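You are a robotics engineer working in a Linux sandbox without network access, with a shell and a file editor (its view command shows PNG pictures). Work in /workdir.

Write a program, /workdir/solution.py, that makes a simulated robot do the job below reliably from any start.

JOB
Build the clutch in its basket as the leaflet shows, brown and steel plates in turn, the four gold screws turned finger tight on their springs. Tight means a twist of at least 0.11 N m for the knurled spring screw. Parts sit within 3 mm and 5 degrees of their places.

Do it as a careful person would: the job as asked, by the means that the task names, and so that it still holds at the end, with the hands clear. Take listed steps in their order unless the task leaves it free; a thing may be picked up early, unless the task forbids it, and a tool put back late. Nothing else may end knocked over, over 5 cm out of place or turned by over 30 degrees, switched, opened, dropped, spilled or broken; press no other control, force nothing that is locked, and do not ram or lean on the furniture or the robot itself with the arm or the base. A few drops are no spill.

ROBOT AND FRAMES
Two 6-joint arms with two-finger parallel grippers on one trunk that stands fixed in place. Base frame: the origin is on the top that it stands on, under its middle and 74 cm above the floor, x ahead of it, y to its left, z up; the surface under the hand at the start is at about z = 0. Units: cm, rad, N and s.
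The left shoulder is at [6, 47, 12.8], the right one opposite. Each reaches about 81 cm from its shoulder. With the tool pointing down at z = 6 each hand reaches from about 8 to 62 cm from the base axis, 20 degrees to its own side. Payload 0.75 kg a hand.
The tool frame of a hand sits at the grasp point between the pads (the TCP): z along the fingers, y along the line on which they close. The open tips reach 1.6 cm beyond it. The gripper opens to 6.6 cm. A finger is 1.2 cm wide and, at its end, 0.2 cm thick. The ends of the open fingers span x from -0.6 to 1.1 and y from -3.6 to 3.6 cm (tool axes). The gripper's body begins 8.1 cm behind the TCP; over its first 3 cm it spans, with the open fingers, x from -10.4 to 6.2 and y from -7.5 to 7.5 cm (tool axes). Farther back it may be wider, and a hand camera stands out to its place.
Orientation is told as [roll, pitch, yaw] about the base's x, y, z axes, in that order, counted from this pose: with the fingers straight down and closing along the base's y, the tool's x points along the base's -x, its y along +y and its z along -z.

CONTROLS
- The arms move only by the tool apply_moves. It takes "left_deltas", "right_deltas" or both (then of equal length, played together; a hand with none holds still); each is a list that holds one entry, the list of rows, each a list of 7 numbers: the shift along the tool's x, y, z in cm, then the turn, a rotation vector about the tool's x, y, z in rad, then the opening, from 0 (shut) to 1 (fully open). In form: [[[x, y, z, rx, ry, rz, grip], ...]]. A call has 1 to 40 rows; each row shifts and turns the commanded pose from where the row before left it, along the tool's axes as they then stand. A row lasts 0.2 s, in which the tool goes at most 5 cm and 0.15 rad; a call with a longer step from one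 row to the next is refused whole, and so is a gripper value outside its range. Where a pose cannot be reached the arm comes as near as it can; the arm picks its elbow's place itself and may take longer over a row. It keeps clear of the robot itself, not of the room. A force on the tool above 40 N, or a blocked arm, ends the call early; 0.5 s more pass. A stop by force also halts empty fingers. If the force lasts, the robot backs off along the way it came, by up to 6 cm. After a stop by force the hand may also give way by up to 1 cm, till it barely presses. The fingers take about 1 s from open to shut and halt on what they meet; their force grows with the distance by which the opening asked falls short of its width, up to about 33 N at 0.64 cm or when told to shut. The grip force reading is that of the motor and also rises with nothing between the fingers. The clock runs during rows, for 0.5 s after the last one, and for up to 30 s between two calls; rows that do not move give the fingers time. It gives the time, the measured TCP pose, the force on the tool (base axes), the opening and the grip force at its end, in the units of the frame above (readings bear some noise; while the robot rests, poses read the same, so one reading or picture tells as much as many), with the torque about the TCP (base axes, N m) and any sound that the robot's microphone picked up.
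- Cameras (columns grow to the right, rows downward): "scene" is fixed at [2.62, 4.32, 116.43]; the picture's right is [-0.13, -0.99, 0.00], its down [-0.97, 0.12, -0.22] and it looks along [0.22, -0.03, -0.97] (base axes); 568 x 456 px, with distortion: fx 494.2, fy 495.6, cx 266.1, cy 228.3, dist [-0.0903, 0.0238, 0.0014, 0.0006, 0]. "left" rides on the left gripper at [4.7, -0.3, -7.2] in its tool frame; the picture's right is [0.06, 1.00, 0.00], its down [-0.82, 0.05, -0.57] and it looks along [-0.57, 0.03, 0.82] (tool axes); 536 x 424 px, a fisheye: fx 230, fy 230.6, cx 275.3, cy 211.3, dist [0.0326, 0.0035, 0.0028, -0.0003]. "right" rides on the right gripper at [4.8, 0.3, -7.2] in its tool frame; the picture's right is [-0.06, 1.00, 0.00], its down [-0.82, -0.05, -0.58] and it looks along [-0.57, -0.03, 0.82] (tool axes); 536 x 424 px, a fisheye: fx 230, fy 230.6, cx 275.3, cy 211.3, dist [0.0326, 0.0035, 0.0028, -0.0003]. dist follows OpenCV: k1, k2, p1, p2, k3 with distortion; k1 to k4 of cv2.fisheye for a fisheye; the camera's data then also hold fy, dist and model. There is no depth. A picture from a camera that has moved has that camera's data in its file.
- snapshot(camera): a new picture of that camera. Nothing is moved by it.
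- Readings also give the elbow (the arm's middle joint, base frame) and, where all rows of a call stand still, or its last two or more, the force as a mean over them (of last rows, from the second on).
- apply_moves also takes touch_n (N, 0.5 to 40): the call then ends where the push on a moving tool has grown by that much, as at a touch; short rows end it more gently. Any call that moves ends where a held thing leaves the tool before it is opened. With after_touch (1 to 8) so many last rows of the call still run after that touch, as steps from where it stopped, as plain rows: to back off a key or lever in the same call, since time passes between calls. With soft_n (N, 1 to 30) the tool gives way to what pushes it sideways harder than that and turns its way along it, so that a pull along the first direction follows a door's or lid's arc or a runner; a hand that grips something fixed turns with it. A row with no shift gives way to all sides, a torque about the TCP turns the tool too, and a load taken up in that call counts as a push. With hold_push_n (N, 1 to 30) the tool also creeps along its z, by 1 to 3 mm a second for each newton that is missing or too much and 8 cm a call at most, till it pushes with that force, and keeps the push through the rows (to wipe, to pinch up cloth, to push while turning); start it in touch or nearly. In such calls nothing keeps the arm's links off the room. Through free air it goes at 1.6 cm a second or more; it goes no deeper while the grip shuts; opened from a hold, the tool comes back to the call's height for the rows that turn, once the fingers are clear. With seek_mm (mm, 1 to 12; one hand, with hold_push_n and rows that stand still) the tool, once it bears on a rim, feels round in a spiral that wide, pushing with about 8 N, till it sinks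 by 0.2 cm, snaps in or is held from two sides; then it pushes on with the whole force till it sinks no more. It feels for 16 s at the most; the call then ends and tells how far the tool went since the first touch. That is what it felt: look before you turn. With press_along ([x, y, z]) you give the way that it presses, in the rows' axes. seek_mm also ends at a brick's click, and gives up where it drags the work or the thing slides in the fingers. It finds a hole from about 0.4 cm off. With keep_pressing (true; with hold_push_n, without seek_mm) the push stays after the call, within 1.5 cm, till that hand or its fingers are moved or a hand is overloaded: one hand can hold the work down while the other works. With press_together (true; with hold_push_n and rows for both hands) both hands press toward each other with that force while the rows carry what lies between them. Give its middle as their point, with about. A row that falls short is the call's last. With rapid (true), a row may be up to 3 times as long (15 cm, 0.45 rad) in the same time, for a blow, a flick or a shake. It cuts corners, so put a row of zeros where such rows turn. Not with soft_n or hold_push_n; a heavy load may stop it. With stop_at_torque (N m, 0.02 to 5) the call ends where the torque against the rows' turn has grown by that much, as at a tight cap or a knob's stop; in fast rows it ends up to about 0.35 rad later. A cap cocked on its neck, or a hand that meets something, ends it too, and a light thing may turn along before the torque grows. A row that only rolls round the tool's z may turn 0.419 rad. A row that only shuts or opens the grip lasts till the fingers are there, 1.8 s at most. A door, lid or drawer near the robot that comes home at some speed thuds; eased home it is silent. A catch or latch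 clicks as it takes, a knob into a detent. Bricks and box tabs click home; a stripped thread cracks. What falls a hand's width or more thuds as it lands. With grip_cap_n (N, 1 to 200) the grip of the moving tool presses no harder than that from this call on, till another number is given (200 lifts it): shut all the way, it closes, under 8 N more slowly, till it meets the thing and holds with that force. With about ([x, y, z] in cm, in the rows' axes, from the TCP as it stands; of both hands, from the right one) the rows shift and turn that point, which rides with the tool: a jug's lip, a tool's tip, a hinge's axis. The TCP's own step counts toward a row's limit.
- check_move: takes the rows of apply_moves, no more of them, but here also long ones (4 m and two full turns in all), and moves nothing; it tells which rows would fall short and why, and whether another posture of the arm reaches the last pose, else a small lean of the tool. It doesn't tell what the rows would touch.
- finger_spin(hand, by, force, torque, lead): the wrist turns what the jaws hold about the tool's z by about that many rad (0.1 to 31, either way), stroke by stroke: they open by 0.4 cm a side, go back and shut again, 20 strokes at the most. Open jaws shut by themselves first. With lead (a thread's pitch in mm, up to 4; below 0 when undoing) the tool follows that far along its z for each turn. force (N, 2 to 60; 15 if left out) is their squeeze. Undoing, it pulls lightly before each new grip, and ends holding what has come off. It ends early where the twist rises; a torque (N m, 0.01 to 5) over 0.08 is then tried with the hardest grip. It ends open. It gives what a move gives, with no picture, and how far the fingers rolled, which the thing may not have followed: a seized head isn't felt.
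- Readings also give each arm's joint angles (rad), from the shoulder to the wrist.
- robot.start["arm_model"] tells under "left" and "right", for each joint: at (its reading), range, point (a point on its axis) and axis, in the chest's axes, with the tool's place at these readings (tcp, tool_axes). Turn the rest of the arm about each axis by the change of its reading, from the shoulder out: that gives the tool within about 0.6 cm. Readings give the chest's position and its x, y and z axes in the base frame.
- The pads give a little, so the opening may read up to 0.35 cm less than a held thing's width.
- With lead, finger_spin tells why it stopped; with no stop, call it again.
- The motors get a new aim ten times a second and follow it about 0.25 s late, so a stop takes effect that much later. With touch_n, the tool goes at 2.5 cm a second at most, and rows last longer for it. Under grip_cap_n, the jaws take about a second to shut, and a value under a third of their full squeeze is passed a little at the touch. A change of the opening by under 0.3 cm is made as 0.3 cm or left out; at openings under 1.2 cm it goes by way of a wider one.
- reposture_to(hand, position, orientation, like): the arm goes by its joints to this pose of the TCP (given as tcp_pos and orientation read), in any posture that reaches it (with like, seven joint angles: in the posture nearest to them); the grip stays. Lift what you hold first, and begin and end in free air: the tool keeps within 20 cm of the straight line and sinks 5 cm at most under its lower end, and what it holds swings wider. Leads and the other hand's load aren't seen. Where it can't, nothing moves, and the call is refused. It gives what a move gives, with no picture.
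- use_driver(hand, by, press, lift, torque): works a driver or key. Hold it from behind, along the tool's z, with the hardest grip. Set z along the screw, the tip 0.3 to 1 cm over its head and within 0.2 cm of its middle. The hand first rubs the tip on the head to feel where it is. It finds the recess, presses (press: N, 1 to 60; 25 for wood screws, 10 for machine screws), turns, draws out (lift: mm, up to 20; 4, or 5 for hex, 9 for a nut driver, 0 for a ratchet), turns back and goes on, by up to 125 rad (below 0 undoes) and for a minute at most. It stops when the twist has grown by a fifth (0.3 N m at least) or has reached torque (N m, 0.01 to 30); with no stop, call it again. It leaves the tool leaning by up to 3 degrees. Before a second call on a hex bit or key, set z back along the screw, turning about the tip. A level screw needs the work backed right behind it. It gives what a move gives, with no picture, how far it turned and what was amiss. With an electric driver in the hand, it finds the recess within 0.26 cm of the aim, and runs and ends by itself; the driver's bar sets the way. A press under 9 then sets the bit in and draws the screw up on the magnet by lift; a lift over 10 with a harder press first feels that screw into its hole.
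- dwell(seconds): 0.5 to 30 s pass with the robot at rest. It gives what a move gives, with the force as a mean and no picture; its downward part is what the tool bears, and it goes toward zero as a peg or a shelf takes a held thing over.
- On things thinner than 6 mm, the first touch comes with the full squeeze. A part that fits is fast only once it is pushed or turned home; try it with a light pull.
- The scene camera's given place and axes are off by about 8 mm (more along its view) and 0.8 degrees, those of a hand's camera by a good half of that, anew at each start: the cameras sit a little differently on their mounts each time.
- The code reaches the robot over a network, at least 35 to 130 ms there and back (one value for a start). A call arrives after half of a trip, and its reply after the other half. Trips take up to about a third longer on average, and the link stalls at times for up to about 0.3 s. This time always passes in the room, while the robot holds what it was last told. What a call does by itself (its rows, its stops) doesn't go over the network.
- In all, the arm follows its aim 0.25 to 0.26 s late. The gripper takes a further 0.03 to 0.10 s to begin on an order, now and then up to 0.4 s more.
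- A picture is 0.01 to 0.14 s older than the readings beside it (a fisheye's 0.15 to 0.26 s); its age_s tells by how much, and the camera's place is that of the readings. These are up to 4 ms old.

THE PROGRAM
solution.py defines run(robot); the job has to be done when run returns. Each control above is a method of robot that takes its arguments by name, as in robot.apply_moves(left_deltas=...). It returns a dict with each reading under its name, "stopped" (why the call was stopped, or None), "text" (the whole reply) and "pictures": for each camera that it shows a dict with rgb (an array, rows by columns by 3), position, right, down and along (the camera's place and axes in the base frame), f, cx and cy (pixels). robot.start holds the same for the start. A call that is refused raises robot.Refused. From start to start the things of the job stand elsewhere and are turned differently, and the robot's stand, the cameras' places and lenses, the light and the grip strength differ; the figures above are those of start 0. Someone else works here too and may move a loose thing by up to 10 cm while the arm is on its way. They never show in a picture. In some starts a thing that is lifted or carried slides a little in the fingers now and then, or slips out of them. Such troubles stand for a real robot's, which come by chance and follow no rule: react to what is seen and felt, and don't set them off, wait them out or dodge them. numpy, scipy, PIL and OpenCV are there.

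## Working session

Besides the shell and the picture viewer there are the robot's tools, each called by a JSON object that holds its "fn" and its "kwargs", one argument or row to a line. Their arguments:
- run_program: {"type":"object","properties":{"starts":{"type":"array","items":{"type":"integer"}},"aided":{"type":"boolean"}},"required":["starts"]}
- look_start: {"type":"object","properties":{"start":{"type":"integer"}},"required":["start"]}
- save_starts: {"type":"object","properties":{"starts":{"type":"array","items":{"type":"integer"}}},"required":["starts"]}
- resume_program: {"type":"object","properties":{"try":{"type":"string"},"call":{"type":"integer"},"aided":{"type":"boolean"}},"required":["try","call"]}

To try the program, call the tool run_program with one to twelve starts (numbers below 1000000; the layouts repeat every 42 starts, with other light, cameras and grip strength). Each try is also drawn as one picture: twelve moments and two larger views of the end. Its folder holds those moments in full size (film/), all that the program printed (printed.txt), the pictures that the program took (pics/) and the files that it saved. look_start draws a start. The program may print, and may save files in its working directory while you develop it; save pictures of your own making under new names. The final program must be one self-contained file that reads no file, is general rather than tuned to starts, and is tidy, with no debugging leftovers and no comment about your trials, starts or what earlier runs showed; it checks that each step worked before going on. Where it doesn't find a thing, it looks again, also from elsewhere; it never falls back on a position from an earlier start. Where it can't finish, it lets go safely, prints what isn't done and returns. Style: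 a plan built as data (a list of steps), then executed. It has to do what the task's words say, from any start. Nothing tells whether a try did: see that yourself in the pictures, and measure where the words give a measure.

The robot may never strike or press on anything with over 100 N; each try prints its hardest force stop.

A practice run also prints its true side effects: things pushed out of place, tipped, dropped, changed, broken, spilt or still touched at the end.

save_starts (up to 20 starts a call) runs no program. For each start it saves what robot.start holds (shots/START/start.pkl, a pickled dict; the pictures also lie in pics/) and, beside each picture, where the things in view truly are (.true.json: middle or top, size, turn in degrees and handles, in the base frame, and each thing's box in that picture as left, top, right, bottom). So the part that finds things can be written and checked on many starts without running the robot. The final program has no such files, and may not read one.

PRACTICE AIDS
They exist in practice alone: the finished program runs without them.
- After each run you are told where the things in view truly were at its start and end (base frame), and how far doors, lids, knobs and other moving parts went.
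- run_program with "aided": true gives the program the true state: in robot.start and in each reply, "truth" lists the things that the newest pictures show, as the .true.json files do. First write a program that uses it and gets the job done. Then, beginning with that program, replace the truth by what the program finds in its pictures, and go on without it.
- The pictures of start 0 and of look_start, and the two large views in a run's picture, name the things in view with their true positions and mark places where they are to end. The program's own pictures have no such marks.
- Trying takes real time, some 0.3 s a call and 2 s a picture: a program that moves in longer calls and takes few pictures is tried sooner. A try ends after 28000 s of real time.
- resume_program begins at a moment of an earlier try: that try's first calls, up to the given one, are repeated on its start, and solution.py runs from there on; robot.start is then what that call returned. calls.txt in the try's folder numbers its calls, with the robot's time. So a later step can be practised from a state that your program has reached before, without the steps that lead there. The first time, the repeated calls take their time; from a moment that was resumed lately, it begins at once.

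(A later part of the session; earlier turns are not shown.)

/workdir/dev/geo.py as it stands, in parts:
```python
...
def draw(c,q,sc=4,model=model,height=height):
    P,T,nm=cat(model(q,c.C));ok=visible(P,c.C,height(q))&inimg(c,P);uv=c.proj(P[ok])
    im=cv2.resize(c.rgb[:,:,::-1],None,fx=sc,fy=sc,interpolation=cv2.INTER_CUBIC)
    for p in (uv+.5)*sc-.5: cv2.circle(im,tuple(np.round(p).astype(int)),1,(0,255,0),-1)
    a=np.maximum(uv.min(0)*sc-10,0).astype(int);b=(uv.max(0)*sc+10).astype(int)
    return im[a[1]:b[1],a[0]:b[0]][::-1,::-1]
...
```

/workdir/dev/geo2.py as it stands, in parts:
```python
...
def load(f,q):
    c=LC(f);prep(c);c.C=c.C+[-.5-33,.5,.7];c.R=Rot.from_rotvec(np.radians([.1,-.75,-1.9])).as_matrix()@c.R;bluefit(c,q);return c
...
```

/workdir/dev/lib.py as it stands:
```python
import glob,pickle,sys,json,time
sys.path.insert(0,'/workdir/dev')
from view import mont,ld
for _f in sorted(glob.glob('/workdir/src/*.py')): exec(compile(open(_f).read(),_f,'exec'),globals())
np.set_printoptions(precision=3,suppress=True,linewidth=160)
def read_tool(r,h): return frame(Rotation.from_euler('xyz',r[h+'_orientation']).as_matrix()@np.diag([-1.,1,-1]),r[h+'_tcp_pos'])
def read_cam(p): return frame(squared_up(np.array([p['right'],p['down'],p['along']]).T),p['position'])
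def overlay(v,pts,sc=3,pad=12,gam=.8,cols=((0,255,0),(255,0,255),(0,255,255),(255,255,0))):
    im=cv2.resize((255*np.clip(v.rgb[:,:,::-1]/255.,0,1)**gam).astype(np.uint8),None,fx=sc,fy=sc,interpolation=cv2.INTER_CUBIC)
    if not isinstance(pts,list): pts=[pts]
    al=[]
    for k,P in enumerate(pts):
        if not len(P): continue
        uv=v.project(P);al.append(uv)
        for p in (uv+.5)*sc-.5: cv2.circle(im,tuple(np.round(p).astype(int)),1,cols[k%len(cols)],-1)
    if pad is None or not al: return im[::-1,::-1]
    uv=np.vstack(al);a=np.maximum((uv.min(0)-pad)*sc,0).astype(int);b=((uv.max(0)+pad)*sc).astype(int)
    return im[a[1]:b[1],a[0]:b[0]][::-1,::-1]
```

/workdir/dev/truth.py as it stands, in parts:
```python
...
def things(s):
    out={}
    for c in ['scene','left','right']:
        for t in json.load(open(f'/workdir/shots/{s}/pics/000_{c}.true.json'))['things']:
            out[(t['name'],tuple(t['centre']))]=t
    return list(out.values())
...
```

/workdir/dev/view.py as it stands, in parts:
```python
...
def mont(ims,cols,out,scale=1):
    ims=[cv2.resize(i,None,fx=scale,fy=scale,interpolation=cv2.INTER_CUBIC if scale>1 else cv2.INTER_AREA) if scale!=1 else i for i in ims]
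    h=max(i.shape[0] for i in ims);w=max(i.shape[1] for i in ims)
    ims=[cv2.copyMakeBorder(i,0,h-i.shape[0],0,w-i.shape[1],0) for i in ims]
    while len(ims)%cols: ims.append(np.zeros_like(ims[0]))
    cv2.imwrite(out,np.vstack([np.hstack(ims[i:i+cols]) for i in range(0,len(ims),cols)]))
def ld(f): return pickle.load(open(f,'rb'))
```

```bash
cd /workdir && cat dev/geo.py dev/geo2.py dev/fing3.py dev/view.py dev/truth.py && ls start0/pics runs/005_start0 | head -80
```

```text
import sys; sys.path.insert(0,'/workdir/dev')
from view import *; from cam import *
def seg(a,b,n,m=0.12):
    a=np.array(a,float);b=np.array(b,float); t=np.linspace(m,1-m,n)[:,None]
    return a+(b-a)*t, np.tile((b-a)/np.linalg.norm(b-a),(n,1))
def circ(c,r,z,n,a0=0,a1=2*np.pi):
    a=a0+(a1-a0)*(np.arange(n)+.5)/n
    return np.stack([c[0]+r*np.cos(a),c[1]+r*np.sin(a),np.full(n,z)],1),np.stack([-np.sin(a),np.cos(a),0*a],1)
def rz(a): return Rot.from_rotvec([0,0,a]).as_matrix()
def rep(e,n,ph=0,mirror=False):
    P,T=e
    if mirror: P=np.vstack([P,P*[1,-1,1]]);T=np.vstack([T,T*[1,-1,1]])
    return np.vstack([P@rz(ph+2*np.pi*k/n).T for k in range(n)]),np.vstack([T@rz(ph+2*np.pi*k/n).T for k in range(n)])
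Q0=dict(H=1.2,bo=7.0,wr=.62,wz=1.3,po=1.805,pz=8.6,phr=.37,pr=.6,pcz=8.35,bz=6.1,br=5.99,bx=5.83,by=1.05,sw=.7,
 hz=6.1,hi=3.13,hg=3.5,lv=3.9,lx=3.63,ly=1.3,fz=4.2,fr=5.4,cz=5.4,cr=.85,chr=.42,nz=5.1,nr=1.25,kz=3.6,kr=5.95)
def model(q,C):
    E={}
    E['blue']=rep(seg((8,-8,q['H']),(8,8,q['H']),30,.02),4)
    E['wash']=rep(circ((q['bo'],q['bo']),q['wr'],q['wz'],12),4)
    E['phole']=rep(circ((q['po'],q['po']),q['phr'],q['pz'],12),4)
    E['prim']=rep(circ((q['po'],q['po']),q['pr'],q['pcz'],14),4)
    P=[];T=[]
    for sx in(1,-1):
        for sy in (1,-1):
            c=np.array([sx,sy])*q['po']; d=C[:2]-c; D=np.linalg.norm(d); a=np.arctan2(d[1],d[0]); w=np.arccos(min(.99,q['pr']/D))
            for s in(1,-1):
                p=c+q['pr']*np.array([np.cos(a+s*w),np.sin(a+s*w)]); e=seg((*p,5),(*p,8.3),6); P.append(e[0]);T.append(e[1])
    E['pside']=np.vstack(P),np.vstack(T)
    v=(q['br']*np.cos(np.pi/8),q['br']*np.sin(np.pi/8),q['bz'])
    E['btop']=rep(seg((q['bx'],q['by'],q['bz']),v,4),8,mirror=True)
    E['bslot']=rep(seg((q['bx']+.07,q['sw'],q['kz']),(q['bx']+.07,q['sw'],5.4),4),8,mirror=True)
    E['hin']=circ((0,0),q['hi'],q['hz'],48)
    E['hgr']=rep(circ((0,0),q['hg'],q['hz'],3,-.12,.12),6,np.pi/6)
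    E['lobe']=rep(seg((q['lv'],0,q['hz']),(q['lx'],q['ly'],q['hz']),4),6,mirror=True)
    E['fl']=circ((0,0),q['fr'],q['fz'],64)
    E['boss']=circ((0,0),q['cr'],q['cz'],16)
    E['chole']=circ((0,0),q['chr'],q['cz'],12)
    E['nut']=rep(seg((q['nr'],0,q['nz']),(q['nr']/2,q['nr']*.866,q['nz']),3,.2),6)
    E['kfl']=rep(circ((0,0),q['kr'],q['kz'],3,-.08,.08),8)
    return E
def height(q):
    g=np.arange(-9,9.001,.05);X,Y=np.meshgrid(g,g,indexing='ij');r=np.hypot(X,Y);a=np.arctan2(Y,X)
    H=np.where(np.maximum(abs(X),abs(Y))<8,q['H'],0.)
    H[r<6.6]=2.4;H[r<q['kr']]=q['kz'];H[r<q['fr']]=q['fz']
    s8=abs(r*np.sin((a+np.pi/8)%(np.pi/4)-np.pi/8));s6=abs(r*np.sin(a%(np.pi/3)-np.pi/6))
    H[(r>5.62)&(r<5.97)&(s8>q['sw'])]=q['bz']
    H[(r>q['hi'])&((r<q['hg'])|((r<q['lv'])&(s6>.7)))]=q['hz']
    H[r<q['nr']*.9]=q['nz'];H[r<q['cr']]=q['cz']
    H[np.hypot(abs(X)-q['po'],abs(Y)-q['po'])<q['pr']]=q['pcz']
    return ndi.grey_erosion(H,size=3)
def visible(P,C,H):
    d=C-P;d/=np.linalg.norm(d,axis=1)[:,None]
    S=P[:,None]+d[:,None]*np.arange(.25,12,.12)[None,:,None]
    i=np.clip(np.round((S[...,:2]+9)/.05).astype(int),0,360)
    return ~(H[i[...,0],i[...,1]]>S[...,2]+.02).any(1)
def measure(c,P,T,L,img):
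    uv=c.proj(P);t=c.proj(P+T*.01)-uv;t/=np.linalg.norm(t,axis=1)[:,None];n=t[:,::-1]*[1,-1]
    s=np.arange(-L-1,L+1.01,.5)
    pr=0
    for w in(-1,0,1):
        g=(uv[:,None]+n[:,None]*s[None,:,None]+t[:,None]*w).astype(np.float32)
        pr=pr+cv2.remap(img,g[...,0],g[...,1],cv2.INTER_CUBIC)/3
    G=np.linalg.norm(pr[:,2:]-pr[:,:-2],axis=2);s=s[1:-1]
    pk=(G[:,1:-1]>G[:,:-2])&(G[:,1:-1]>=G[:,2:])
    sc=np.where(pk,np.minimum(G[:,1:-1],25)*np.exp(-.5*(s[1:-1]/L*1.3)**2),0)
    j=sc.argmax(1)+1;i=np.arange(len(P));a,b,d=G[i,j-1],G[i,j],G[i,j+1]
    off=s[j]+.5*.5*(a-d)/np.minimum(a-2*b+d,-1e-6)
    return uv+n*off[:,None],n,np.where(sc.max(1)>0,b,0)
def prep(c):
    c.img=cv2.GaussianBlur(c.rgb.astype(np.float32),(0,0),.6)
    dark=(cv2.GaussianBlur(c.rgb,(0,0),1.5).max(2)<48).astype(np.uint8)
    dark=cv2.morphologyEx(dark,cv2.MORPH_OPEN,np.ones((5,5)));n,l=cv2.connectedComponents(dark)
    c.mask=cv2.dilate((l==l[-3,3]).astype(np.uint8),np.ones((9,9)))>0
def inimg(c,P):
    uv=c.proj(P);ok=(uv>4).all(1)&(uv<[531,419]).all(1);i=np.clip(uv.astype(int),0,[535,423])
    return ok&~c.mask[i[:,1],i[:,0]]
def cat(E): return np.vstack([e[0] for e in E.values()]),np.vstack([e[1] for e in E.values()]),np.concatenate([[k]*len(e[0]) for k,e in E.items()])
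def joint(cams,q,free,Ls,model=model,height=height):
    for L in Ls:
        H=height(q);M=[]
        for c in cams:
            P,T,nm=cat(model(q,c.C));ok=visible(P,c.C,H)&inimg(c,P)
            m,n,s=measure(c,P,T,L,c.img);ok&=s>6;M.append((ok,m[ok],n[ok],nm[ok]))
        for it in range(4):
            rs=[];Js=[]
            for k,(c,(ok,m,n,nm)) in enumerate(zip(cams,M)):
                P=cat(model(q,c.C))[0][ok];f=lambda P,C=None,R=None:((c.proj(P,C,R)-m)*n).sum(1)
                r=f(P);J=np.zeros((len(r),len(free)+6*len(cams)))
                for j,a in enumerate(free): J[:,j]=(f(cat(model({**q,a:q[a]+1e-4},c.C))[0][ok])-r)/1e-4
                for j in range(3):
                    e=np.eye(3)[j]*1e-5
                    J[:,len(free)+6*k+j]=(f(P,c.C+e)-r)/1e-5;J[:,len(free)+6*k+3+j]=(f(P,None,Rot.from_rotvec(e).as_matrix()@c.R)-r)/1e-5
                rs.append(r);Js.append(J)
            r=np.concatenate(rs);J=np.vstack(Js);w=1/(1+(r/(.2*L))**2)
            x=-np.linalg.solve(J.T@(J*w[:,None])+np.eye(J.shape[1])*5,J.T@(w*r))
            for j,a in enumerate(free): q[a]+=x[j]
            for k,c in enumerate(cams):
                d=x[len(free)+6*k:][:6];c.C=c.C+d[:3];c.R=Rot.from_rotvec(d[3:]).as_matrix()@c.R
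    nm=np.concatenate([m[3] for m in M])
    print({str(k):(int((nm==k).sum()),round(float(np.median(abs(r[nm==k]))),2)) for k in np.unique(nm)})
    print({k:round(float(v),3) for k,v in q.items()})
def draw(c,q,sc=4,model=model,height=height):
    P,T,nm=cat(model(q,c.C));ok=visible(P,c.C,height(q))&inimg(c,P);uv=c.proj(P[ok])
    im=cv2.resize(c.rgb[:,:,::-1],None,fx=sc,fy=sc,interpolation=cv2.INTER_CUBIC)
    for p in (uv+.5)*sc-.5: cv2.circle(im,tuple(np.round(p).astype(int)),1,(0,255,0),-1)
    a=np.maximum(uv.min(0)*sc-10,0).astype(int);b=(uv.max(0)*sc+10).astype(int)
    return im[a[1]:b[1],a[0]:b[0]][::-1,::-1]
if __name__=='__main__':
    cams=list(pickle.load(open('/workdir/dev/cams0.pkl','rb')).values())
    for c in cams: prep(c)
    q=dict(Q0)
    joint(cams,q,[k for k in q if k!='H'],[4,3,3,2,2,1.5,1.5])
    pickle.dump((cams,q),open('/workdir/dev/g1.pkl','wb'))
    mont([draw(cams[i],q) for i in (2,4)],2,'/workdir/dev/a.png')
import sys; sys.path.insert(0,'/workdir/dev')
import geo
from geo import *
def model2(q,C):
    E=model(q,C)
    S=q['S'];E['blue']=rep(seg((S,-S,q['H']),(S,S,q['H']),30,.02),4)
    ph=np.pi/8;d=np.array([np.cos(ph),np.sin(ph),0]);t=np.array([np.sin(ph+q['ba']*0-.13),-np.cos(ph-.13),0])
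    v=d*q['br']+[0,0,q['bz']]
    E['btop']=rep(seg(v,v+1.4*np.array([np.sin(ph-q['ba']),-np.cos(ph-q['ba']),0]),4),8,mirror=True)
    E['bslot']=rep(seg((q['bx'],q['sw'],q['kz']),(q['bx'],q['sw'],5.8),4),8,mirror=True)
    c=np.array([28.5-q['cx'],-19-q['cy']])
    E['so']=circ(c,5.5,1.5,60);E['so2']=circ(c+[0,-16],5.5,1.5,40)
    a=np.arange(6)*np.pi/3
    P,T=rep(circ((0,0),q['si'],1.5,6,-.33,.33),6);E['si']=P+[*c,0],T
    P,T=rep(seg((q['st'],-.4,1.5),(q['st'],.4,1.5),3),6,np.pi/6);E['st']=P+[*c,0],T
    P,T=rep(seg((q['st'],q['stw'],1.5),(q['si']-.03,q['stw'],1.5),2,.3),6,np.pi/6,True);E['stw']=P+[*c,0],T
    c=np.array([28.5-q['cx'],19-q['cy']])
    P,T=rep(seg((6.3,-.4,1.55),(6.3,.4,1.55),3),8);E['bt']=P+[*c,0],T
    P,T=rep(seg((5.7,q['btw'],1.55),(6.3,q['btw'],1.55),3,.2),8,0,True);E['btw']=P+[*c,0],T
    return E
def height2(q):
    g=np.arange(-9,9.001,.05);X,Y=np.meshgrid(g,g,indexing='ij');r=np.hypot(X,Y);a=np.arctan2(Y,X)
    H=np.where(np.maximum(abs(X),abs(Y))<q['S'],q['H'],0.)
    H[r<7]=2.6;H[r<q['kr']]=q['kz'];H[r<q['fr']]=q['fz']
    s8=abs(r*np.sin((a+np.pi/8)%(np.pi/4)-np.pi/8));s6=abs(r*np.sin(a%(np.pi/3)-np.pi/6))
    H[(r>q['br']-.5)&(r<q['br']-.05)&(s8>q['sw'])]=q['bz']
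    H[(r>q['hi'])&((r<q['hg'])|((r<q['lv'])&(s6>.7)))]=q['hz']
    H[r<q['nr']*.9]=q['nz'];H[r<q['cr']]=q['cz']
    H[np.hypot(abs(X)-q['po'],abs(Y)-q['po'])<q['pr']]=q['pcz']
    return ndi.grey_erosion(H,size=3)
def bluefit(c,q):
    f=c.rgb.astype(np.float32);b=cv2.GaussianBlur(np.clip((f[...,2]-f[...,0])/(f[...,2]+f[...,0]+10),-.15,.15),(0,0),1)
    for L in (25,15,8,4):
        P,T=model2(q,c.C)['blue'];ok=visible(P,c.C,height2(q))&inimg(c,P);P=P[ok];T=T[ok]
        uv=c.proj(P);n=c.proj(P+np.cross(T,[0,0,1])*.01)-uv;t=c.proj(P+T*.01)-uv;t/=np.linalg.norm(t,axis=1)[:,None];nn=t[:,::-1]*[1,-1];n=nn*np.sign((nn*n).sum(1))[:,None]
        s=np.arange(-L,L+.1);g=(uv[:,None]+n[:,None]*s[None,:,None]).astype(np.float32);pr=cv2.remap(b,g[...,0],g[...,1],1)
        G=pr[:,:-3]-pr[:,3:];j=G.argmax(1);ok=G.max(1)>.18;m=(uv+n*(s[j]+1.5)[:,None])[ok];P=P[ok];n=n[ok]
        x=least_squares(lambda x:np.r_[((c.proj(P,c.C+x[:3],Rot.from_rotvec(x[3:]).as_matrix()@c.R)-m)*n).sum(1),x[:3]*1,x[3:]*30],np.zeros(6),loss='cauchy',f_scale=L/5).x
        c.C=c.C+x[:3];c.R=Rot.from_rotvec(x[3:]).as_matrix()@c.R
def load(f,q):
    c=LC(f);prep(c);c.C=c.C+[-.5-33,.5,.7];c.R=Rot.from_rotvec(np.radians([.1,-.75,-1.9])).as_matrix()@c.R;bluefit(c,q);return c
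if __name__=='__main__':
    cams,q=pickle.load(open('/workdir/dev/g1.pkl','rb'))
    for k in q:
        if k!='H': q[k]=1.2+(q[k]-1.2)*1.0625 if k[-1]=='z' else q[k]*1.0625
    for c in cams: c.C=(c.C-[0,0,1.2])*1.0625+[0,0,1.2]
    q.update(S=8.5,cx=33,cy=0,si=4.4,st=4.05,stw=.5,btw=.6,ba=.12,bx=6.2,bz=6.7,br=6.2)
    cams+=[load(f'/workdir/runs/006_start0/g{k}.pkl',q) for k in list(range(14))+[15,16]]
    joint(cams,q,['S','cx','cy','bz','br'],[4,3],model2,height2)
    joint(cams,q,[k for k in q if k not in('H','by','bx')],[3,2,2,1.5],model2,height2)
    pickle.dump((cams,q),open('/workdir/dev/g2.pkl','wb'))
    for c in cams: print(c.C0,(c.C+[q['cx'],q['cy'],0]-c.C0).round(2),np.degrees(Rot.from_matrix(c.R@c.R0.T).as_rotvec()).round(2))
from lib import *
def FE(w):
    A=np.array([.743,0,2.086]);B=np.array([-.233,0,2.068])
    e=line(B,A,5,.2)+line((-2.455,.614,-4),B,24,.06)+line(A+[0,.182,0],(1.279,1.349,-.6),12,.1)
    return e.reversed().moved(shift(0,w/2,0)).mirrored()
def darker(a,b): return np.clip((b.sum(-1)/(a.sum(-1)+1)-1.15)*3,0,1)
out=[]
for s in list(range(45))+[84,85]:
    st=ld(f'/workdir/shots/{s}/start.pkl')
    for h in('left','right'):
        p=st['pictures'][h];v=View(p,inverse(read_tool(st,h))@read_cam(p));e=FE(st[h+'_grip_width'])
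        g=np.log(v.rgb.mean(2)+10);uv,_,n=edge_normals(v,e)
        G=np.stack(np.meshgrid(*[np.arange(-1.3,1.31,.13)]*3),-1).reshape(-1,3);uv=v.project(e.points+G[:,None])
        sc=np.clip(v.sample(g,uv+2*n)-v.sample(g,uv-2*n),-.3,.5).mean(1)
        f=fit_edges([v],lambda v,T:[(e,darker)],shift(*G[sc.argmax()]),[.4]*3+[.008]*3,(4,2,1.5),np.eye(4))
        out.append(np.r_[difference(np.eye(4),f.pose),f.support,sc.max(),inverse(f.pose)[:3,:3]@v.eye+inverse(f.pose)[:3,3]-v.eye])
out=np.array(out);print('mean',out.mean(0));print('std',out.std(0));print('min',out.min(0));print('max',out.max(0));print(f.spread)
import pickle,sys,cv2,numpy as np
def mont(ims,cols,out,scale=1):
    ims=[cv2.resize(i,None,fx=scale,fy=scale,interpolation=cv2.INTER_CUBIC if scale>1 else cv2.INTER_AREA) if scale!=1 else i for i in ims]
    h=max(i.shape[0] for i in ims);w=max(i.shape[1] for i in ims)
    ims=[cv2.copyMakeBorder(i,0,h-i.shape[0],0,w-i.shape[1],0) for i in ims]
    while len(ims)%cols: ims.append(np.zeros_like(ims[0]))
    cv2.imwrite(out,np.vstack([np.hstack(ims[i:i+cols]) for i in range(0,len(ims),cols)]))
def ld(f): return pickle.load(open(f,'rb'))
import json,sys
def things(s):
    out={}
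    for c in ['scene','left','right']:
        for t in json.load(open(f'/workdir/shots/{s}/pics/000_{c}.true.json'))['things']:
            out[(t['name'],tuple(t['centre']))]=t
    return list(out.values())
if __name__=='__main__':
  for s in list(range(45))+[84,85]:
    T=things(s)
    print('==',s)
    names=sorted(set(t['name'] for t in T))
    for n in names:
        print('  ',n[:14],' '.join(f"({t['centre'][0]},{t['centre'][1]},{t['centre'][2]} y{t['yaw']:.0f} t{t['tilt']})" for t in T if t['name']==n))
runs/005_start0:
calls.txt
film
film.png
l0.pkl
l1.pkl
l2.pkl
l3.pkl
l4.pkl
l5.pkl
leaf0.pkl
leaf1.pkl
leaf2.pkl
leaf3.pkl
leaf4.pkl
leaf5.pkl
pics
printed.txt
r0.pkl
r1.pkl
r10.pkl
r11.pkl
r12.pkl
r13.pkl
r14.pkl
r15.pkl
r16.pkl
r17.pkl
r18.pkl
r19.pkl
r2.pkl
r3.pkl
r4.pkl
r5.pkl
r6.pkl
r7.pkl
r8.pkl
r9.pkl
solution.py

start0/pics:
000_left.json
000_left.png
000_right.json
000_right.png
000_scene.json
000_scene.png
```

View /workdir/start0/pics/000_scene.png

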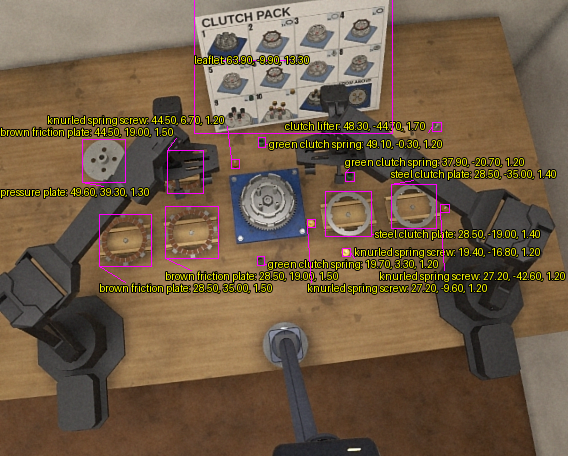

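```bash
cd /workdir/dev && cat > t.py <<'E'
from view import *
ims=[ld(f'/workdir/runs/005_start0/{n}.pkl')['rgb'][::-1,::-1,::-1][110:] for n in 'r10 r12 r14 r16 r17 l0 l2 l4'.split()]
mont(ims,3,'a.png',1.2)
E
python t.py; cat truth.txt | head -60
```

```text
== 0
   brown friction (28.5,19.0,1.5 y-90 t0) (28.5,35.0,1.5 y-90 t0) (44.5,19.0,1.5 y-90 t0)
   clutch lifter (48.3,-44.7,1.7 y-32 t0)
   green clutch s (38.8,-31.9,1.2 y77 t0) (49.1,-0.3,1.2 y-78 t0) (19.7,3.3,1.2 y-141 t0) (37.9,-20.7,1.2 y1 t0)
   knurled spring (44.5,6.7,1.2 y86 t180) (19.4,-16.8,1.2 y103 t180) (27.2,-42.6,1.2 y59 t180) (27.2,-9.6,1.2 y61 t180)
   leaflet (63.9,-9.9,13.3 y-88 t0)
   pressure plate (49.6,39.3,1.3 y-138 t0)
   steel clutch p (28.5,-19.0,1.4 y-90 t0) (28.5,-35.0,1.4 y-90 t0)
== 1
   brown friction (23.5,24.0,1.5 y-90 t0) (23.5,40.0,1.5 y-90 t0) (39.5,24.0,1.5 y-90 t0)
   clutch lifter (36.4,-25.8,1.7 y-169 t0)
   green clutch s (43.8,8.1,1.2 y-82 t0) (12.6,-4.7,1.2 y-68 t0) (52.5,-39.7,1.2 y156 t0) (32.5,-9.6,1.2 y-99 t0)
   knurled spring (26.5,-28.7,2.3 y-156 t87) (16.1,-27.2,1.2 y-14 t180) (15.1,-7.5,1.0 y64 t97) (16.2,-36.0,1.2 y-117 t180)
   leaflet (62.5,3.8,13.3 y-91 t0)
   pressure plate (39.6,45.2,1.3 y-52 t0)
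   steel clutch p (23.4,-14.1,1.4 y-87 t0) (23.5,-30.0,1.4 y-90 t0)
== 2
   brown friction (28.5,19.0,1.5 y-90 t0) (28.5,35.0,1.5 y-90 t0) (44.5,19.0,1.5 y-90 t0)
   clutch lifter (42.7,7.6,1.7 y70 t0)
   green clutch s (52.2,7.7,1.2 y67 t0) (41.9,-11.0,1.2 y-168 t0) (38.3,-22.7,1.2 y-57 t0) (52.1,-6.2,1.2 y-30 t0)
   knurled spring (35.5,-19.0,1.2 y-135 t180) (50.5,0.2,1.2 y17 t180) (27.6,-26.8,1.0 y84 t97) (48.7,-6.7,1.2 y-1 t180)
   leaflet (65.6,-4.1,13.3 y-92 t0)
   pressure plate (45.0,39.0,1.3 y-20 t0)
   steel clutch p (27.0,-17.8,1.4 y-90 t0) (24.9,-36.4,1.3 y-93 t13)
== 3
   brown friction (23.5,29.0,1.5 y-90 t0) (23.5,45.0,1.5 y-90 t0) (39.5,29.0,1.5 y-90 t0)
   clutch lifter (14.6,-9.7,1.7 y-78 t0)
   green clutch s (15.4,5.9,1.2 y-97 t0) (17.2,-1.1,1.2 y-5 t0) (38.5,-33.5,1.2 y9 t0) (13.4,-23.8,1.2 y-152 t0)
   knurled spring (32.0,2.9,2.1 y163 t97) (47.2,-19.3,1.2 y-81 t180) (45.9,-22.3,1.2 y149 t180) (27.3,-34.4,1.2 y31 t180)
   leaflet (61.1,16.7,13.3 y-95 t0)
   pressure plate (54.0,47.5,1.3 y31 t0)
   steel clutch p (23.8,-9.4,1.4 y-93 t0) (23.5,-25.0,1.4 y-90 t0)
== 4
   brown friction (28.5,19.0,1.5 y-90 t0) (28.5,35.0,1.5 y-90 t0) (44.5,19.0,1.5 y-90 t0)
   clutch lifter (40.6,-22.0,1.7 y101 t0)
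   green clutch s (43.0,-15.7,1.2 y-157 t0) (46.8,6.9,1.2 y114 t0) (49.5,-9.6,1.2 y37 t0) (53.3,-29.2,1.2 y-27 t0)
   knurled spring (23.7,-30.8,1.2 y-30 t180) (23.4,-12.0,1.2 y7 t180) (32.3,-44.1,1.2 y-138 t180) (47.1,-3.6,1.2 y-13 t180)
   leaflet (66.7,-2.4,13.3 y-90 t0)
   pressure plate (58.5,35.1,1.3 y-110 t0)
   steel clutch p (28.7,-19.1,1.4 y-91 t0) (28.5,-35.0,1.4 y-90 t0)
== 5
   brown friction (23.5,19.0,1.5 y-90 t0) (23.5,35.0,1.5 y-90 t0) (39.5,19.0,1.5 y-90 t0)
   clutch lifter (37.1,-11.3,1.7 y-76 t0)
   green clutch s (24.6,-47.0,1.2 y-157 t0) (36.1,-18.1,1.2 y72 t0) (13.8,-0.9,1.2 y42 t0) (42.5,-43.1,1.2 y157 t0)
   knurled spring (25.3,-26.3,0.9 y118 t97) (51.2,-41.9,1.2 y-85 t180) (50.8,-26.0,1.2 y100 t180) (30.1,-41.8,1.2 y2 t180)
   leaflet (61.5,-1.2,13.3 y-93 t0)
   pressure plate (40.1,36.6,1.3 y-147 t0)
   steel clutch p (23.5,-19.0,1.4 y-90 t0) (23.5,-35.0,1.4 y-90 t0)
== 6
   brown friction (28.5,19.0,1.5 y-90 t0) (28.5,35.0,1.5 y-90 t0) (44.5,19.0,1.5 y-90 t0)
   clutch lifter (38.6,-37.9,1.7 y-4 t0)
   green clutch s (66.2,-26.3,1.2 y172 t0) (18.5,0.6,1.2 y143 t0) (43.7,-10.3,1.2 y121 t0) (61.9,-24.9,1.2 y-175 t0)
   knurled spring (29.6,-17.2,1.2 y-75 t96) (53.6,-12.2,1.2 y29 t180) (41.2,-21.4,1.2 y-80 t180) (29.3,-11.0,0.9 y-162 t98)
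   leaflet (66.5,0.1,13.3 y-87 t0)
   pressure plate (46.8,38.8,1.3 y157 t0)
   steel clutch p (22.7,-19.4,1.0 y-93 t9) (22.6,-37.6,1.0 y-85 t9)
== 7
   brown friction (23.5,24.0,1.5 y-90 t0) (23.5,40.0,1.5 y-90 t0) (39.5,24.0,1.5 y-90 t0)
   clutch lifter (19.0,9.7,1.7 y-174 t0)
   green clutch s (37.0,-32.2,1.2 y84 t0) (43.6,-1.8,1.2 y155 t0) (35.0,-22.0,1.2 y-103 t0) (11.4,-2.4,1.2 y34 t0)
```

View /workdir/dev/a.png

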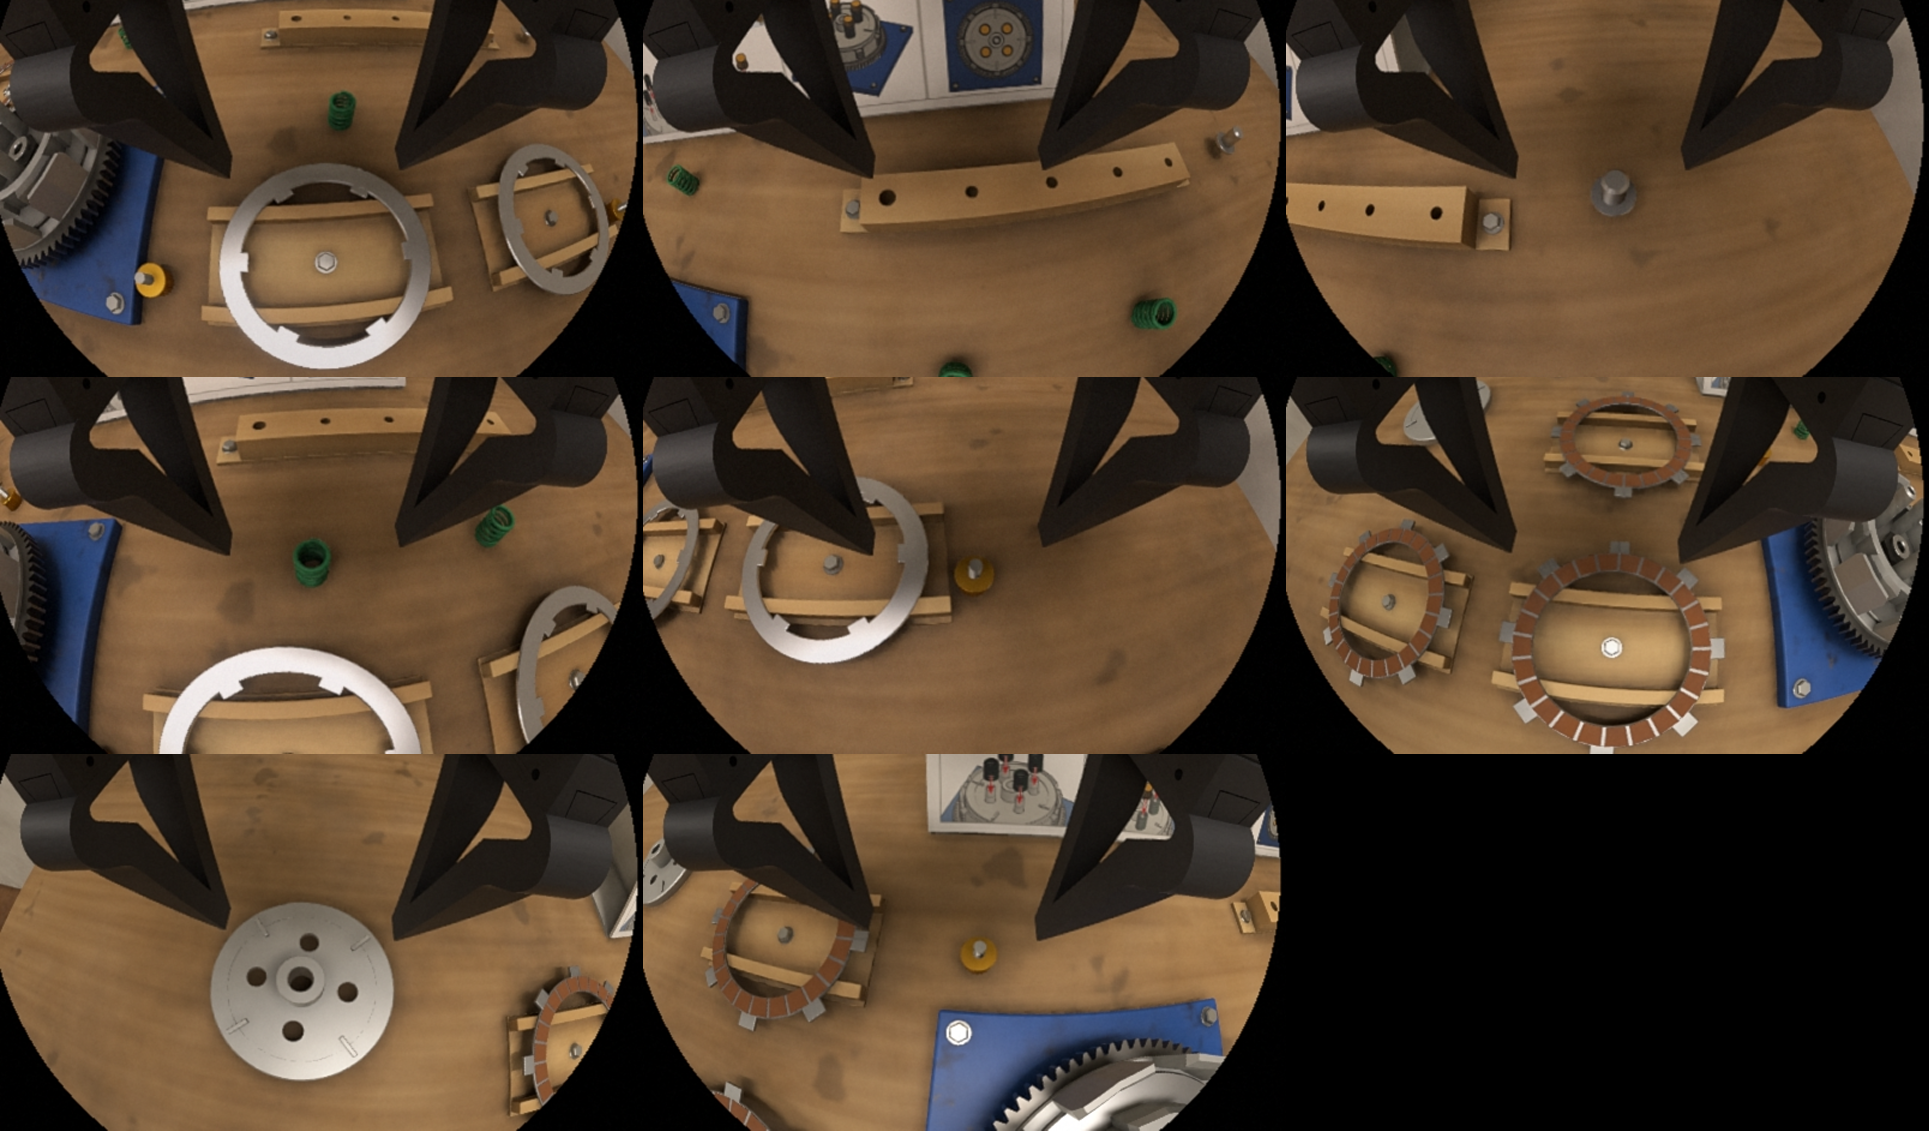

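```bash
cd /workdir/dev && cat > t.py <<'E'
import geo2
from geo2 import *
cams,q=pickle.load(open('g2.pkl','rb'))
print({k:round(float(v),3) for k,v in q.items()})
st=ld('/workdir/shots/0/start.pkl')
import pprint
for h in('left',):
    for k,v in st['arm_model'][h].items(): print(k,v)
print(st.keys()); print({k:v for k,v in st['pictures']['left'].items() if k!='rgb'})
mont([draw(cams[i],q,4,model2,height2) for i in (2,4)],2,'a.png')
from truth import things
import collections
for s in range(42):
    br=[t['centre'] for t in things(s) if 'brown' in t['name']]
    print(s,(min(t[0] for t in br)+4.5,min(t[1] for t in br)-19),end='; ')
E
python t.py; rm -f g1.pkl m?.png
```

```text
{'H': 1.2, 'bo': 7.373, 'wr': 0.604, 'wz': 1.364, 'po': 1.901, 'pz': 9.034, 'phr': 0.284, 'pr': 0.547, 'pcz': 8.963, 'bz': 6.803, 'br': 6.087, 'bx': 6.2, 'by': 1.97, 'sw': 0.813, 'hz': 6.285, 'hi': 3.339, 'hg': 3.728, 'lv': 4.058, 'lx': 3.846, 'ly': 1.334, 'fz': 4.713, 'fr': 5.373, 'cz': 5.665, 'cr': 0.883, 'chr': 0.496, 'nz': 5.266, 'nr': 1.391, 'kz': 4.201, 'kr': 6.065, 'S': 8.45, 'cx': 32.98, 'cy': -0.034, 'si': 4.312, 'st': 3.928, 'stw': 0.503, 'btw': 0.602, 'ba': 0.112}
at [0.88296, 0.1953, 0.0, 1.12975, 0.00157, 1.83591, 0.87877]
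range [[-3.05433, 3.05433], [-1.81514, 1.22173], [0.0, 0.0], [0.03491, 3.10669], [-3.05433, 3.05433], [-1.8326, 2.19911], [-3.05433, 3.05433]]
point [[6.0, 47.0, -4.8], [6.0, 47.0, 0.0], [6.0, 47.0, 0.0], [13.4, 37.99, 28.28], [25.72, 23.0, 33.15], [31.88, 15.51, 35.58], [31.74, 15.66, 25.11]]
axis [[0.0, 0.0, -1.0], [0.7726, 0.6349, 0.0], [0.0, 0.0, 0.0], [0.7726, 0.6349, 0.0], [-0.6158, 0.7493, -0.2434], [0.7728, 0.6346, -0.0015], [0.0133, -0.0139, 0.9998]]
slides [False, False, False, False, False, False, False]
tcp [31.62, 15.79, 15.61]
tool_axes [[-0.9999, 0.0036, 0.0126], [0.0037, 0.9999, 0.0138], [-0.0125, 0.0138, -0.9998]]
dict_keys(['stopped', 'text', 't', 'left_tcp_pos', 'left_orientation', 'left_force', 'left_torque', 'left_grip_width', 'left_gripper_force', 'left_joint angles', 'left_elbow', 'right_tcp_pos', 'right_orientation', 'right_force', 'right_torque', 'right_grip_width', 'right_gripper_force', 'right_joint angles', 'right_elbow', 'chest position', 'chest axes', 'pictures', 'arm_model'])
{'position': array([26.95, 15.4 , 35.61]), 'right': array([-0.0562,  0.9983,  0.0136]), 'down': array([0.8239, 0.0386, 0.5654]), 'along': array([ 0.564 ,  0.043 , -0.8247]), 'f': 230.0, 'cx': 275.3, 'cy': 211.3, 'fy': 230.6, 'dist': array([ 0.0326,  0.0035,  0.0028, -0.0003]), 'model': 'fisheye', 'age_s': 0.207}
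0 (33.0, 0.0); 1 (28.0, 5.0); 2 (33.0, 0.0); 3 (28.0, 10.0); 4 (33.0, 0.0); 5 (28.0, 0.0); 6 (33.0, 0.0); 7 (28.0, 5.0); 8 (33.0, 0.0); 9 (33.0, 0.0); 10 (28.0, 5.0); 11 (33.0, 0.0); 12 (28.0, 5.0); 13 (28.0, -5.0); 14 (33.0, 0.0); 15 (28.0, 5.0); 16 (28.0, 5.0); 17 (28.0, 5.0); 18 (28.0, -10.0); 19 (33.0, -10.0); 20 (23.0, 0.0); 21 (33.0, -5.0); 22 (33.0, 0.0); 23 (28.0, 10.0); 24 (28.0, -5.0); 25 (28.0, 5.0); 26 (28.0, 5.0); 27 (23.0, 0.0); 28 (33.0, 5.0); 29 (28.0, -5.0); 30 (33.0, 0.0); 31 (33.0, -5.0); 32 (28.0, -5.0); 33 (33.0, -5.0); 34 (28.0, 5.0); 35 (33.0, 0.0); 36 (28.0, 0.0); 37 (28.0, -5.0); 38 (28.0, 5.0); 39 (33.0, 5.0); 40 (33.0, 0.0); 41 (28.0, 5.0); 
```

View /workdir/dev/a.png

```text
read_image /workdir/dev/a.png failed: ret.returncode=1, ret.stderr=b'convert: the picture is 4174x857 pixels; each side may be at most 4096\n'
```

```bash
cd /workdir/dev && cat > view.py <<'E'
import pickle,sys,cv2,numpy as np
def mont(ims,cols,out='/workdir/dev/a.png',scale=1,maxw=1700,maxh=1300):
    ims=[np.ascontiguousarray(i) for i in ims if i.size]
    ims=[cv2.resize(i,None,fx=scale,fy=scale,interpolation=cv2.INTER_CUBIC if scale>1 else cv2.INTER_AREA) if scale!=1 else i for i in ims]
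    h=max(i.shape[0] for i in ims);w=max(i.shape[1] for i in ims)
    ims=[cv2.copyMakeBorder(i,0,h-i.shape[0],0,w-i.shape[1],0) for i in ims]
    while len(ims)%cols: ims.append(np.zeros_like(ims[0]))
    im=np.vstack([np.hstack(ims[i:i+cols]) for i in range(0,len(ims),cols)])
    k=min(maxw/im.shape[1],maxh/im.shape[0])
    if k<1: im=cv2.resize(im,None,fx=k,fy=k,interpolation=cv2.INTER_AREA)
    cv2.imwrite(out,im)
def ld(f): return pickle.load(open(f,'rb'))
E
python -c "
import cv2
from view import *
mont([cv2.imread('a.png')],1)"
```

```text
(no output)
```

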